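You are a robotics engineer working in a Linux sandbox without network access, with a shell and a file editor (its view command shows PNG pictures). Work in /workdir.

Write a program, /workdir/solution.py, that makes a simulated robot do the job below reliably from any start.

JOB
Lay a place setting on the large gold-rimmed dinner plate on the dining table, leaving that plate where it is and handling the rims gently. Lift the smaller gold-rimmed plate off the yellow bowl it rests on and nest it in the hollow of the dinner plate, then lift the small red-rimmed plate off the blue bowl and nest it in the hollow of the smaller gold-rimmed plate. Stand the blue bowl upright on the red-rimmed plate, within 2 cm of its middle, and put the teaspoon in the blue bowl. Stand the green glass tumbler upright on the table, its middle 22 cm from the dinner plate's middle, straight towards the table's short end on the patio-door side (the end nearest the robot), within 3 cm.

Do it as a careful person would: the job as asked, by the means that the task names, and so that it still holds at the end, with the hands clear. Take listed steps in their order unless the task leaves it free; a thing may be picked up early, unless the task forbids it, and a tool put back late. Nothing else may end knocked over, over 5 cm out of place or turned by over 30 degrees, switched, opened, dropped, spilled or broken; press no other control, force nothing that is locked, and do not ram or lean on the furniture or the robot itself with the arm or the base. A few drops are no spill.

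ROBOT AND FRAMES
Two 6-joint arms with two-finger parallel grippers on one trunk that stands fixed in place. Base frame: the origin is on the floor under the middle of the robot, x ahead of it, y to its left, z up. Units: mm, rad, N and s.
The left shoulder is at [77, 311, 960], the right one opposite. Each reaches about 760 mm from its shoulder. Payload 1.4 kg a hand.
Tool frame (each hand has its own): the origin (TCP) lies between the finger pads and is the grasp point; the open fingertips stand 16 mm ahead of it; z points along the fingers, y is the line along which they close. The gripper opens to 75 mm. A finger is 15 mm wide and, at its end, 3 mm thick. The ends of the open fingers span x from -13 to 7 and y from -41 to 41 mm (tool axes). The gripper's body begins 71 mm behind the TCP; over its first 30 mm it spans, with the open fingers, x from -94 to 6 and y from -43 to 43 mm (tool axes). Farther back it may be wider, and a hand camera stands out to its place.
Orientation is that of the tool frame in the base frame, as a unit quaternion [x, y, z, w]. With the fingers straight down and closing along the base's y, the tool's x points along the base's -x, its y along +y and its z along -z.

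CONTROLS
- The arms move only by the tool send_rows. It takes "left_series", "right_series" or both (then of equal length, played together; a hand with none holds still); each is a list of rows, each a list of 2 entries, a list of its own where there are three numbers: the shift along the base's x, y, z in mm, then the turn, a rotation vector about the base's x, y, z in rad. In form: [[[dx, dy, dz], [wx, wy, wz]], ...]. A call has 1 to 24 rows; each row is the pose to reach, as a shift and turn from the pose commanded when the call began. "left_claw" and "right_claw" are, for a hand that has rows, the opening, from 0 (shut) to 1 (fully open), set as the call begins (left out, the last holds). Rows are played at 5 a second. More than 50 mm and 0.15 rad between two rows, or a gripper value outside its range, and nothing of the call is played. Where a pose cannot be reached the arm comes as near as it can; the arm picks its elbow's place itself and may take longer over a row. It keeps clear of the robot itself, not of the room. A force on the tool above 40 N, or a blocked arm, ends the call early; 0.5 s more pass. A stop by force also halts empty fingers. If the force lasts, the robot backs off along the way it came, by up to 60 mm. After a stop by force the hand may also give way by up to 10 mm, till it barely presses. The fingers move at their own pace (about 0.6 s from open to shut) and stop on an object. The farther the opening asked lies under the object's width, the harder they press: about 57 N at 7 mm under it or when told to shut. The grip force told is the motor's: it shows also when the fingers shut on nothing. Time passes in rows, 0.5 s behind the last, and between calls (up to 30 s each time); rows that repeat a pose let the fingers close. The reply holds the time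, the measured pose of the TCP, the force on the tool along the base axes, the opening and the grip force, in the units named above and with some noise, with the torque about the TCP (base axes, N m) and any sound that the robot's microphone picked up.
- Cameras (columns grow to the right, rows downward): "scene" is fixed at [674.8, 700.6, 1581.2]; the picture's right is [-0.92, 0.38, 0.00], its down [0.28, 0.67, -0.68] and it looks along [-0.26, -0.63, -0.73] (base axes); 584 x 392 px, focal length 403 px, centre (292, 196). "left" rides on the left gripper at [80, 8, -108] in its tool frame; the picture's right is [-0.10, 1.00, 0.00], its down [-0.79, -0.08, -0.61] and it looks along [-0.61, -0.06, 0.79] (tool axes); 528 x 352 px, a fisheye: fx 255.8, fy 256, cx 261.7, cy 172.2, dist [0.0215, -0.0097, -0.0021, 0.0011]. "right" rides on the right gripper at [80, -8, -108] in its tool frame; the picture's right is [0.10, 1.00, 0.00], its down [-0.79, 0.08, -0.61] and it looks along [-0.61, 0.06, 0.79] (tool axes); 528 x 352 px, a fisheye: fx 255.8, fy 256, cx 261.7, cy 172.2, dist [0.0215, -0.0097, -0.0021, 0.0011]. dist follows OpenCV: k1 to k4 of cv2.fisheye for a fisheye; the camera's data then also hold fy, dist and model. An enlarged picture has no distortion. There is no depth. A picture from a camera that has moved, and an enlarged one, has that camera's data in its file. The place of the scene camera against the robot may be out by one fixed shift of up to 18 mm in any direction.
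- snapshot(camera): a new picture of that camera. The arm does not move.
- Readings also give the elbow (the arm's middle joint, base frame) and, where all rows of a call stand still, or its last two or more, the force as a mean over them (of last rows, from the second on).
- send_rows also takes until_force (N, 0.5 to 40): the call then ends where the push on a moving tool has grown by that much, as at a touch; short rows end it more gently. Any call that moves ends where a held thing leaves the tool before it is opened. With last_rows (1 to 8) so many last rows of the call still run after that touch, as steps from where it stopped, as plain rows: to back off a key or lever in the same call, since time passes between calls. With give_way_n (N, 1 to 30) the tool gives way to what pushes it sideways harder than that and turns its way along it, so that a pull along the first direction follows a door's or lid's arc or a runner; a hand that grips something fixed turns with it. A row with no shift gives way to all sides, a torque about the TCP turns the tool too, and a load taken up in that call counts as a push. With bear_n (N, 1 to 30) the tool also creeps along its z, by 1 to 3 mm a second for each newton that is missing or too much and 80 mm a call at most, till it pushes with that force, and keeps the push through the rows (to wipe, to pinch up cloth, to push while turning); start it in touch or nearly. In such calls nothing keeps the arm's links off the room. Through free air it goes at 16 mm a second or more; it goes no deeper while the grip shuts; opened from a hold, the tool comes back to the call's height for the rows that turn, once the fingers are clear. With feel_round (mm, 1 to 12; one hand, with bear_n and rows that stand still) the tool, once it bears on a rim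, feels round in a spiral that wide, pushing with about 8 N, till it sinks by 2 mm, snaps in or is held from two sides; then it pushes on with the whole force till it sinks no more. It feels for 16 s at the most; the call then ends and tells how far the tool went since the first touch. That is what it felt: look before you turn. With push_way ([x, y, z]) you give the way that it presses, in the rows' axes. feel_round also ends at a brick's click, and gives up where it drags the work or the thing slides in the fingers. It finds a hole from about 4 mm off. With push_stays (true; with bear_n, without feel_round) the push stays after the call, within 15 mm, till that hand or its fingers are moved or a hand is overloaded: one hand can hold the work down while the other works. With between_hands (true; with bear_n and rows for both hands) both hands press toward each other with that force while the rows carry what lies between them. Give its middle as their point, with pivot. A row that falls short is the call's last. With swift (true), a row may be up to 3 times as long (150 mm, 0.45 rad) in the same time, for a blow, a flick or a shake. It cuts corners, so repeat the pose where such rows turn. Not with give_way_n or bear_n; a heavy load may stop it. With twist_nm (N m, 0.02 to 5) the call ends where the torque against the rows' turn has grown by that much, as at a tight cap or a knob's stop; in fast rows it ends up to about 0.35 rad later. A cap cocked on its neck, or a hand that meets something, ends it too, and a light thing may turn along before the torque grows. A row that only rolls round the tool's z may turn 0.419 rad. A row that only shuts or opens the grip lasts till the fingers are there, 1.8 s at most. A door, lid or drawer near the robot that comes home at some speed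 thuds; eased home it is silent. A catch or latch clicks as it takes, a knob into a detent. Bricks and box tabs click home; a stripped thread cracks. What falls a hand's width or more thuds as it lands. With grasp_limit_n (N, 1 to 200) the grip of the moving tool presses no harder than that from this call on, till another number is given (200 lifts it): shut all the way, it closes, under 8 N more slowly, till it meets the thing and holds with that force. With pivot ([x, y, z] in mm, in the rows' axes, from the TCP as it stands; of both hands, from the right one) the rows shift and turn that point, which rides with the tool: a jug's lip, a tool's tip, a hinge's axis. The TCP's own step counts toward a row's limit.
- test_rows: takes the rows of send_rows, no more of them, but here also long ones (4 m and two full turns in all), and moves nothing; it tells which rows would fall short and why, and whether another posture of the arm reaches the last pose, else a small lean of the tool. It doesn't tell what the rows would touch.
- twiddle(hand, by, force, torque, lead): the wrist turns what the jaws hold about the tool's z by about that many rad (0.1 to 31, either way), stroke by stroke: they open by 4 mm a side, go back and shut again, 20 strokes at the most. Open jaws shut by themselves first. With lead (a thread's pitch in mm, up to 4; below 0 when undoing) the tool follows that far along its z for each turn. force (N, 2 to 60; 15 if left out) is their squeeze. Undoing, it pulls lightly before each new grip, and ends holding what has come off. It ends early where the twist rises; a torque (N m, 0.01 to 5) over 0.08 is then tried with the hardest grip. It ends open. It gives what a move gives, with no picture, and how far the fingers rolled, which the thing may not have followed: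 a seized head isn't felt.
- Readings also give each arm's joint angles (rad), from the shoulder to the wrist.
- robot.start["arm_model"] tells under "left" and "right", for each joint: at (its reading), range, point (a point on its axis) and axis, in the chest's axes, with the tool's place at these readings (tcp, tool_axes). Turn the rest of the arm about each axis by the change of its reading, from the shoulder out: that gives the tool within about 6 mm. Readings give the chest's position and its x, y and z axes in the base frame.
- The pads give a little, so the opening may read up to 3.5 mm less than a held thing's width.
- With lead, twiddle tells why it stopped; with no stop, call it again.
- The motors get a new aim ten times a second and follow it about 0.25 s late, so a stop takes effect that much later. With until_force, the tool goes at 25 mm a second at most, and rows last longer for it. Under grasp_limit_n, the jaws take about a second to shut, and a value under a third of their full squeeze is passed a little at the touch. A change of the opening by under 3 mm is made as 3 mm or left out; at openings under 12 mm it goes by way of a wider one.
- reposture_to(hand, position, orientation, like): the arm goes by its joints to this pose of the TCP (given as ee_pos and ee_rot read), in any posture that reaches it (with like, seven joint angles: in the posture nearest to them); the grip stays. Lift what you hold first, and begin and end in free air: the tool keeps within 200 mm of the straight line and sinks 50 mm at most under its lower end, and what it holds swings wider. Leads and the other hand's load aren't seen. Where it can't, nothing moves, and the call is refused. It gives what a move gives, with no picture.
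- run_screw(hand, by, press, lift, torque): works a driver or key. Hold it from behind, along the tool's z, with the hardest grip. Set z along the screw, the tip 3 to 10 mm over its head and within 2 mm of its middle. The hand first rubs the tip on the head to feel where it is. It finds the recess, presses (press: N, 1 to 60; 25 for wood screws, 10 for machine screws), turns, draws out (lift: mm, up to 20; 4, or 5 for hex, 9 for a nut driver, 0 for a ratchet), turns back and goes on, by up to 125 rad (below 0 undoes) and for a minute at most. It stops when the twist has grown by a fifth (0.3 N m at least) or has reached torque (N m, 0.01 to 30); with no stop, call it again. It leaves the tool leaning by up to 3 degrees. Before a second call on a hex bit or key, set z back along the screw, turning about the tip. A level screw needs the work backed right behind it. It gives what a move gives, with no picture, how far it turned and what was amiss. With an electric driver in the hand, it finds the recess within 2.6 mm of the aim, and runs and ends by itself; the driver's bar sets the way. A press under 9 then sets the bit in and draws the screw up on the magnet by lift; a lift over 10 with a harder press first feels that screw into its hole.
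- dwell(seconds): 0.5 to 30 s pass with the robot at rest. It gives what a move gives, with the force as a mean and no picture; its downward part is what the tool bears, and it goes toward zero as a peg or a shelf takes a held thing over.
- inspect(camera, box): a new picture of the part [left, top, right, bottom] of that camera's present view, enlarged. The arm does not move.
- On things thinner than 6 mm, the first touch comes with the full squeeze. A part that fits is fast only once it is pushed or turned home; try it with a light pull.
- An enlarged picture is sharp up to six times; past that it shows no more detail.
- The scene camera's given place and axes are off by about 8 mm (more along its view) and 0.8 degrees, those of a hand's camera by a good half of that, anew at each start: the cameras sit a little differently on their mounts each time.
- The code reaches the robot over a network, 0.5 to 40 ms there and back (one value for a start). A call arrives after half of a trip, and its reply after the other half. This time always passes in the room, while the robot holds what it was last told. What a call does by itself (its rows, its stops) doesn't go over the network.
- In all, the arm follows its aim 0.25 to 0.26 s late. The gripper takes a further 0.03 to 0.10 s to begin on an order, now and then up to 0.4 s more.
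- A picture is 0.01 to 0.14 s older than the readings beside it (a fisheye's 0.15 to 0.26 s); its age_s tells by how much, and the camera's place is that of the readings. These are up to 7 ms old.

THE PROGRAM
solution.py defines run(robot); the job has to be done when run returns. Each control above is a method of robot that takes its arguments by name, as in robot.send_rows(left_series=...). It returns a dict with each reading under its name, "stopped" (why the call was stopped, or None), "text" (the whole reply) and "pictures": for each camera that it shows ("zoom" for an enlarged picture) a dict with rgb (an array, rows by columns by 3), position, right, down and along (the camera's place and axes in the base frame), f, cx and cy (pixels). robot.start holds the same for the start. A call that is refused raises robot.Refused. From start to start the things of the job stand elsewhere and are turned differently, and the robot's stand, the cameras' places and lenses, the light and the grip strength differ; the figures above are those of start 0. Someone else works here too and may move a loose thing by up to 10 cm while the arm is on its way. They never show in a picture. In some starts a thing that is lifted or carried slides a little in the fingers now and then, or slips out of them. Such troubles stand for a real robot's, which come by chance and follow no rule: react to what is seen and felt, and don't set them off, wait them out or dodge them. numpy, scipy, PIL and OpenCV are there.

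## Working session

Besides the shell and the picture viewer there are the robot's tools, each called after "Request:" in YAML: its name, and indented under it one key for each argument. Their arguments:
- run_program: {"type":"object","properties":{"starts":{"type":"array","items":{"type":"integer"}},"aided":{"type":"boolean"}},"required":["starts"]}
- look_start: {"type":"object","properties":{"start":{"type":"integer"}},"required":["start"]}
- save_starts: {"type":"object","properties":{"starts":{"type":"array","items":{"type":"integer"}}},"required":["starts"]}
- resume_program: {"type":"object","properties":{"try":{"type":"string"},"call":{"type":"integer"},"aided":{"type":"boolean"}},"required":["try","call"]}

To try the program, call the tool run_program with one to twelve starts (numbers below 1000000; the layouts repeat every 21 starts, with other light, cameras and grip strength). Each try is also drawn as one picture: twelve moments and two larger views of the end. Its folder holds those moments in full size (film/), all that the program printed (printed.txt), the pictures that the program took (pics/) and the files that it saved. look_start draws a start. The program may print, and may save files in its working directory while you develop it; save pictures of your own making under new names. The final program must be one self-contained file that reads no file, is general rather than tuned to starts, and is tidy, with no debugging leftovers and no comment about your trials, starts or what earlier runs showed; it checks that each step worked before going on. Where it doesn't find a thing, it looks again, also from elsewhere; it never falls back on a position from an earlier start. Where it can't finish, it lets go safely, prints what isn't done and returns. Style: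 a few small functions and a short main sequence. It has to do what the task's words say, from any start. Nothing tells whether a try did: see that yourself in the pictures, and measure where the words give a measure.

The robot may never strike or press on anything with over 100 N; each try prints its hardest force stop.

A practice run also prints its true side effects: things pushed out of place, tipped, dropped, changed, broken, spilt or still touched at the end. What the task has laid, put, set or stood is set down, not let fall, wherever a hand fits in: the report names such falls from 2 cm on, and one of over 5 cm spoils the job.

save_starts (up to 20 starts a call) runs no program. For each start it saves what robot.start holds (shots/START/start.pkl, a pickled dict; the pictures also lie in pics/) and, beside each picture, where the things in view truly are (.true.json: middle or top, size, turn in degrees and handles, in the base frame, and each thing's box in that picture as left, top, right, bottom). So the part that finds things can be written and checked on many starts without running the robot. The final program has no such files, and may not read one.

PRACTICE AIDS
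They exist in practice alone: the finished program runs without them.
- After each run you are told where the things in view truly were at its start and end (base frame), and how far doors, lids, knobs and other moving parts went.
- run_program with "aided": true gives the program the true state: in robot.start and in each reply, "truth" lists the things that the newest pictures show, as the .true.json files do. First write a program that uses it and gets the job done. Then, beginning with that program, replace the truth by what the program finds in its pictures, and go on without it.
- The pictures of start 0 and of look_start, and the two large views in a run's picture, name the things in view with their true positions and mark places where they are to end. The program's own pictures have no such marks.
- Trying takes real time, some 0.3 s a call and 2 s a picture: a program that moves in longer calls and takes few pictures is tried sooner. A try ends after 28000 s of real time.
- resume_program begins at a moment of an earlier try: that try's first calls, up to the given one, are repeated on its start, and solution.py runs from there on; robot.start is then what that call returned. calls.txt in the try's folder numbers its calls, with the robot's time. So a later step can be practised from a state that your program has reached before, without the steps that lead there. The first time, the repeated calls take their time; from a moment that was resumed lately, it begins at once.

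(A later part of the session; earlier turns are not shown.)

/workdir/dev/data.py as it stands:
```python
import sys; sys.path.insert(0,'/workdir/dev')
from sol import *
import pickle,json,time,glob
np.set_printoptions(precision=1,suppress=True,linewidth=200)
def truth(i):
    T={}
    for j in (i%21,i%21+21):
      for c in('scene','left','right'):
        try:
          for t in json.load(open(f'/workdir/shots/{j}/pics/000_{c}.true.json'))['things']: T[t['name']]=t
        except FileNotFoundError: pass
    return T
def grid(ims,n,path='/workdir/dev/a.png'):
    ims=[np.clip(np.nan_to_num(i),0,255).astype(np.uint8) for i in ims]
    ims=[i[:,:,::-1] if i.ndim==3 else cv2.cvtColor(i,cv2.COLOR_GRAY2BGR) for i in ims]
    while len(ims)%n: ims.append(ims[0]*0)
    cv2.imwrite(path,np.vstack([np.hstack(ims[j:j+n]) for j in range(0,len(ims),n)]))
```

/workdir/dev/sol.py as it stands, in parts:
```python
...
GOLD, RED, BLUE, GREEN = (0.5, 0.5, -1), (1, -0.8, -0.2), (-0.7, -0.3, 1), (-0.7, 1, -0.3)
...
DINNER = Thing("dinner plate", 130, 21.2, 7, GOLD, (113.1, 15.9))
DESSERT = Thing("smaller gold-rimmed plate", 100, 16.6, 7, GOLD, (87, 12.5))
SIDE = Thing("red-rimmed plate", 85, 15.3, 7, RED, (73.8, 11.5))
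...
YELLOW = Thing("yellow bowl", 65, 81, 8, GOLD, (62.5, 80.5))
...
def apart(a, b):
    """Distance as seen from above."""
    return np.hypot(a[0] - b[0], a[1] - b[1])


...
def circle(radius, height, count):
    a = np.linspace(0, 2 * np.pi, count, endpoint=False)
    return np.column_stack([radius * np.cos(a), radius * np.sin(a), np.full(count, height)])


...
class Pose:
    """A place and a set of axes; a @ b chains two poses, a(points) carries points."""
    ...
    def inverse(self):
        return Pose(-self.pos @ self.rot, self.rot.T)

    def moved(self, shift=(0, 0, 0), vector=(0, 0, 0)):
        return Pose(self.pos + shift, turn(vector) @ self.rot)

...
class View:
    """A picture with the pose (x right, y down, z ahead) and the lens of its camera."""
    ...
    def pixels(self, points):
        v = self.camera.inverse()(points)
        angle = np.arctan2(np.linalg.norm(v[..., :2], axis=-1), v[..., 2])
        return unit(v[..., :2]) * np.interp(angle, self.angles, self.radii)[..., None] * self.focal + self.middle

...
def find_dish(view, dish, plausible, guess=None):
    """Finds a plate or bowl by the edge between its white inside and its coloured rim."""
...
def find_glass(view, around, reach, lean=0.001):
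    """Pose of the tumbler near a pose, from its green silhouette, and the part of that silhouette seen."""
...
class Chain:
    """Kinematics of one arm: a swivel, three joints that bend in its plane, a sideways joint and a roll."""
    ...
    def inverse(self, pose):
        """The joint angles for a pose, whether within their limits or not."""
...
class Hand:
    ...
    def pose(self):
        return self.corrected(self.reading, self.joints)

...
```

View /workdir/dev/a.png

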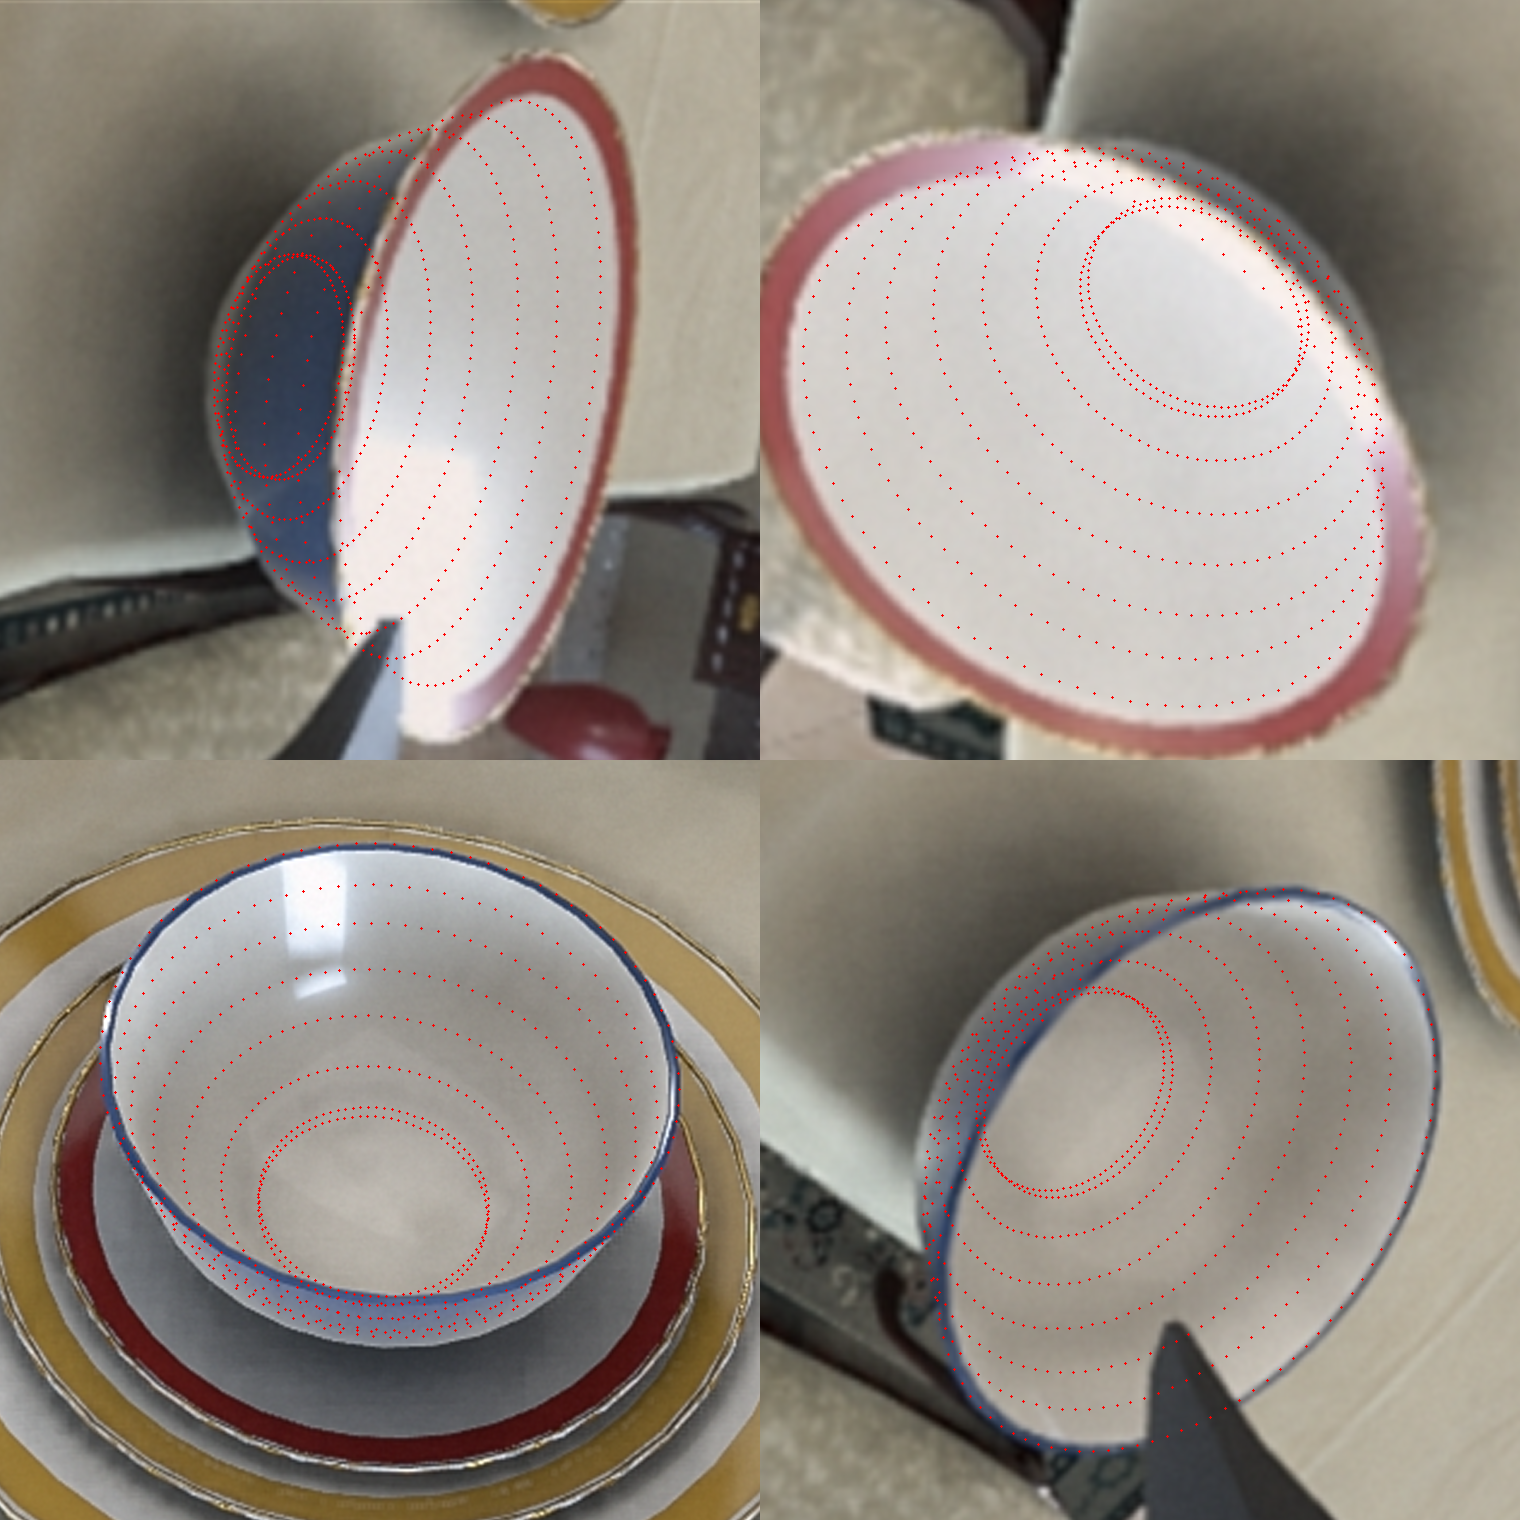

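```bash
cd /workdir; cat > dev/lag2.py <<'E'
from data import *
np.set_printoptions(formatter={'float':lambda x:'%5.2f'%x})
for d in sys.argv[1:]:
  log=pickle.load(open(f'{d}/log.pkl','rb'))
  for side in('left','right'):
    st=log[0][2]; ch=Chain(st,side)
    rd=lambda r:Pose(r[side+'_ee_pos'],Rotation.from_quat(r[side+'_ee_rot']).as_matrix())
    cmd=rd(st); q0=ch.inverse(cmd); D=[];L=[]
    for i,(n,k,r) in enumerate(log):
        if n=='send_rows' and side+'_series' in k:
            S=k[side+'_series']; pre=cmd.moved(*S[max(0,len(S)-4)]); cmd=cmd.moved(*S[-1]); q=ch.inverse(rd(r)); c=ch.inverse(cmd)
            if r['stopped'] or 'reach' in r['text']: break
            if r[side+'_gripper_width']>12 and r[side+'_grip_force']<3: D.append(np.degrees(c-ch.inverse(pre))*(np.abs(q-q0)>0.02)); L.append(np.degrees(c-q))
            q0=q
    D=np.array(D);L=np.array(L)
    if len(D)<4: continue
    p=np.array([np.median(L[D[:,j]>.3,j]) for j in range(6)]); m=np.array([np.median(L[D[:,j]<-.3,j]) for j in range(6)])
    print(d[-8:],side[0],len(D),'F',(p-m)/2,'bias',(p+m)/2)
E
python3 dev/lag2.py runs/005* runs/007* 2>/dev/null
```

```text
5_start1 l 21 F [ 0.19  0.49  0.35  0.35  0.35  0.33] bias [-0.01 -0.10 -0.06  0.02 -0.01 -0.08]
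5_start1 r 21 F [ 0.18  0.55  0.51  0.33  0.38  0.40] bias [-0.05  0.00 -0.01 -0.09 -0.11 -0.02]
_start12 l 21 F [ 0.20  0.46  0.50  0.46  0.36  0.25] bias [ 0.02 -0.05 -0.07  0.05  0.00 -0.04]
_start12 r 21 F [ 0.21  0.61  0.41  0.17  0.33  0.41] bias [-0.10 -0.09  0.10 -0.27 -0.07 -0.14]
_start14 l 21 F [ 0.28  0.58  0.43  0.37  0.35  0.34] bias [ 0.01  0.00 -0.14  0.14 -0.03  0.05]
_start14 r 21 F [ 0.24  0.54  0.35  0.24  0.30  0.24] bias [ 0.06 -0.08 -0.06  0.05  0.10  0.10]
5_start4 l 21 F [ 0.30  0.48  0.42  0.34  0.27  0.20] bias [ 0.02 -0.09 -0.08 -0.02 -0.06 -0.02]
5_start4 r 21 F [ 0.21  0.48  0.36  0.31  0.28  0.31] bias [-0.02 -0.11 -0.01 -0.02  0.02  0.11]
5_start5 l 21 F [ 0.26  0.62  0.44  0.36  0.33  0.26] bias [-0.04 -0.01 -0.06 -0.20 -0.08 -0.06]
5_start5 r 21 F [ 0.29  0.58  0.29  0.21  0.40  0.26] bias [-0.01  0.01 -0.07 -0.03 -0.07  0.02]
5_start7 l 21 F [ 0.22  0.51  0.47  0.33  0.27  0.36] bias [ 0.06 -0.11 -0.06  0.11  0.08 -0.04]
5_start7 r 21 F [ 0.18  0.59  0.44  0.29  0.41  0.34] bias [-0.02  0.02 -0.09  0.03 -0.08 -0.03]
7_start2 l 35 F [ 0.20  0.66  0.57  0.46  0.25  0.28] bias [ 0.12 -0.02 -0.13  0.00 -0.08  0.10]
7_start2 r 43 F [ 0.22  0.51  0.39  0.39  0.32  0.35] bias [ 0.05 -0.02 -0.13 -0.08 -0.14  0.07]
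```

```bash
cd /workdir; python3 - <<'E'
import pickle,glob,re
seen=set()
for f in glob.glob('runs/*/log.pkl'):
    for n,k,r in pickle.load(open(f,'rb')):
        if not isinstance(r,dict): continue
        for l in r.get('text','').split('\n')+[str(r.get('stopped'))]:
            if not l.startswith(('clock','left_','right_','chest')):
                key=re.sub(r'[-\d.]+','#',l)[:50]
                if key not in seen: seen.add(key); print(n,'|',l[:400], '| stopped=',r.get('stopped'))
print(r.keys())
E
```

```text
start | None | stopped= None
send_rows | left joints allow a turn about the tool's z of: [2.094, -2.094] | stopped= None
send_rows | right joints allow a turn about the tool's z of: [2.094, -2.094] | stopped= None
snapshot | taken | stopped= None
inspect | 2.78 times; it has an f, cx and cy of its own | stopped= None
send_rows | stopped in row 11 (left hand): the held thing left the tool; the commanded pose is now the measured one | stopped= stopped in row 11 (left hand): the held thing left the tool; the commanded pose is now the measured oneTraceback (most recent call last):
  File "<stdin>", line 4, in <module>
ValueError: too many values to unpack (expected 3)
```

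```bash
cd /workdir; python3 - <<'E'
import pickle,glob,re
seen=set()
for f in glob.glob('runs/*/log.pkl'):
    for e in pickle.load(open(f,'rb')):
        r=e if isinstance(e,dict) else e[-1]
        if not isinstance(r,dict): continue
        for l in r.get('text','').split('\n'):
            if not l.startswith(('clock','left_','right_','chest')):
                key=re.sub(r'[-\d.]+','#',l)[:50]
                if key not in seen: seen.add(key); print(f[5:16],l[:400], '| stopped=',bool(r.get('stopped')))
print(r.keys())
E
grep -il "reach\|measured" runs/*/printed.txt; grep -h -i "reach\|measured" runs/*/printed.txt runs/*/dbg.txt | cut -c1-400 | head
```

```text
005_start4/ left joints allow a turn about the tool's z of: [2.094, -2.094] | stopped= False
005_start4/ right joints allow a turn about the tool's z of: [2.094, -2.094] | stopped= False
005_start4/ taken | stopped= False
006_start2/ 2.78 times; it has an f, cx and cy of its own | stopped= False
006_start2/ stopped in row 11 (left hand): the held thing left the tool; the commanded pose is now the measured one | stopped= True
004_start2/ left hand out of reach, approached as far as the arm can: row 7 (row 7: joint 4 at its end (1 is at the shoulder); short by 1.0 mm and 0.052 rad) | stopped= False
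dict_keys(['stopped', 'text', 'taken', 'pictures'])
 49 !! stopped in row 11 (left hand): the held thing left the tool; the commanded pose is now the measured one ['stopped in row 11 (left hand): the held thing left the tool; the commanded pose is now the measured one']
 49     go [  17.9 -118.4  -15.9] [ 3.3  4.2 -4.9] [-0.3  0.1  0.1] stopped in row 11 (left hand): the held thing left the tool; the commanded pose is now the measured one
```

```bash
cd /workdir; cat > dev/t15.py <<'E'
from data import *
log=pickle.load(open('runs/007_start2/log.pkl','rb'))
def V(i,cam=None):
    while not log[i][2]['pictures']: i-=1
    return View(list(log[i][2]['pictures'].values())[0],cam)
# true scene camera by rigid fit on the three plates
SIDE2=SIDE._replace(ring=(73.95,11.5))
A=[];B=[]
for i,d,t in((6,DINNER,(582,-58,770)),(8,DESSERT,(530,220,851)),(10,SIDE2,(530,-309.3,826))):
    f=find_dish(V(i),d,lambda p:abs(p.pos[2]-t[2])<40); A+=[f.pose.pos,f.pose([0,0,300])]; B+=[t,np.add(t,[0,0,300])]
A=np.array(A);B=np.array(B); R=Rotation.align_vectors(B-B.mean(0),A-A.mean(0))[0].as_matrix(); T=Pose(B.mean(0)-R@A.mean(0),R); print(T(A)-B)
cam=T@V(6).camera
ims=[]
for i,p in((244,(575,-283,770)),(209,(286,-63,770))):
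    v=V(i,cam); P=Pose(p); f=find_glass(v,P,25); print(f.pose.pos-p,f.seen)
    tint=cv2.GaussianBlur(v.tint(GREEN),(0,0),.7); g=np.clip((tint-np.median(tint)-.02)/.1,0,1)
    for src in (v.rgb,np.dstack([g*255]*3)):
        c=v.pixels(P([0,0,42])); s=np.abs(v.pixels(P(circle(65,42,20)))-c).max(); k=190/s
        im=cv2.warpAffine(src,np.array([[k,0,190-k*c[0]],[0,k,190-k*c[1]]]),(380,380),flags=cv2.INTER_CUBIC)
        for r,z in((30,85),(25.5,3)):
            for q in (v.pixels(P(circle(r,z,40)))-c)*k+190: cv2.circle(im,tuple(int(x) for x in q),1,(255,0,0),-1)
        ims.append(im)
grid(ims,4)
for i in (75,76,77,78,79,80,81,169):
    if log[i][0]=='snapshot':
        f=find_dish(V(i,cam),YELLOW,lambda p:apart(p.pos,[530,220])<50 and abs(p.pos[2]-770)<40,Pose([530,220,770])); print(i,f.seen,f.pose and f.pose.pos)
print([t for t in log[244][2]['truth'] if 'tumb' in t['name']])
E
python3 dev/t15.py
```

```text
[[ 0.1  0.  -0.1]
 [ 0.4 -0.5 -0.1]
 [-0.3  0.2  0.2]
 [ 0.  -0.3  0.2]
 [ 0.1 -0.7 -0.1]
 [-0.3  1.3 -0.1]]
[-0.4 -0.3 -0.1] 0.975
[-1.9  0.1 -0. ] 0.8375
75 0.0 [519.3 243.8 749.2]
169 0.0 [518.5 243.4 750.1]
[{'name': 'green juice tumbler', 'centre': [575.0, -283.0, 813.0], 'size': [60.0, 60.0, 85.0], 'yaw': 20.0, 'tilt': 0, 'foot_top_z': [770.0, 855.0]}]
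```

View /workdir/dev/a.png

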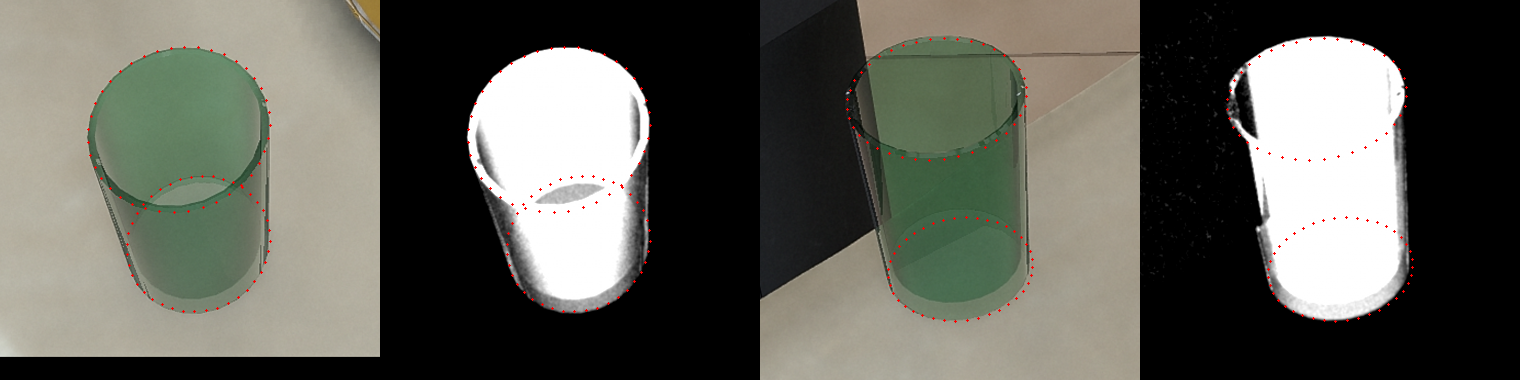

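```bash
cd /workdir; python3 - <<'E'
import sys; sys.path.insert(0,'dev')
from data import *
log=pickle.load(open('runs/007_start2/log.pkl','rb'))
for i in range(192,205):
    r=log[i][2]
    if 'clock' in r: print(i,r['clock'],r['left_ee_pos'],r['left_gripper_width'],r['left_wrist_force'],r['left_wrist_torque'])
    else: print(i,[(t['centre'],t['size'],t['foot_top_z']) for t in r['truth'] if 'spoon' in t['name']])
im=cv2.imread(glob.glob('runs/007_start2/film/08*')[0]); print(im.shape)
h,w=im.shape[:2]; c=im[int(h*.35):int(h*.9),int(w*.4):int(w*.75)]
v=View(log[194][2]['pictures']['left'])
r=log[192][2]; P=Pose(r['left_ee_pos'],Rotation.from_quat(r['left_ee_rot']).as_matrix()); print(P.rot.T.round(2).tolist(), v.camera.pos)
cv2.imwrite('dev/a.png',cv2.resize(c,None,fx=700/c.shape[0],fy=700/c.shape[0],interpolation=cv2.INTER_CUBIC))
E
```

```text
192 254.4 [570.8, -79.0, 840.1] 7.0 [-3.6, 2.7, 1.2] [-0.02, -0.04, 0.02]
193 [([573.0, -108.0, 848.0], [135.0, 26.0, 7.0], [802.0, 895.0])]
194 [([573.0, -108.0, 848.0], [135.0, 26.0, 7.0], [802.0, 895.0])]
195 255.3 [570.3, -79.0, 836.7] 7.0 [-7.1, 5.1, 0.7] [-0.12, -0.03, 0.01]
196 256.9 [574.4, -79.5, 833.1] 7.0 [-0.2, 0.1, 2.0] [0.05, 0.08, -0.05]
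197 258.1 [573.0, -77.9, 823.5] 7.0 [-0.3, 0.2, 0.7] [-0.09, 0.01, -0.05]
198 259.1 [572.4, -77.1, 821.7] 7.0 [2.0, -1.1, 3.2] [-0.08, 0.09, -0.01]
199 [([576.0, -104.0, 830.0], [135.0, 26.0, 7.0], [784.0, 877.0])]
200 260.6 [571.6, -75.8, 820.4] 19.9 [0.7, 0.1, 1.8] [-0.07, -0.08, 0.05]
201 [([574.0, -78.0, 821.0], [135.0, 26.0, 7.0], [781.0, 862.0])]
202 262.9 [536.3, -26.1, 841.5] 19.9 [6.0, -4.5, -1.1] [0.02, 0.01, 0.08]
203 [([555.0, -73.0, 821.0], [135.0, 26.0, 7.0], [781.0, 861.0])]
204 267.0 [511.3, 151.5, 912.1] 74.6 [4.4, -3.0, -0.4] [-0.05, -0.1, -0.05]
(400, 640, 3)
[[0.01, 0.73, -0.69], [0.91, 0.28, 0.32], [0.42, -0.62, -0.66]] [533.1  48.9 858.6]
```

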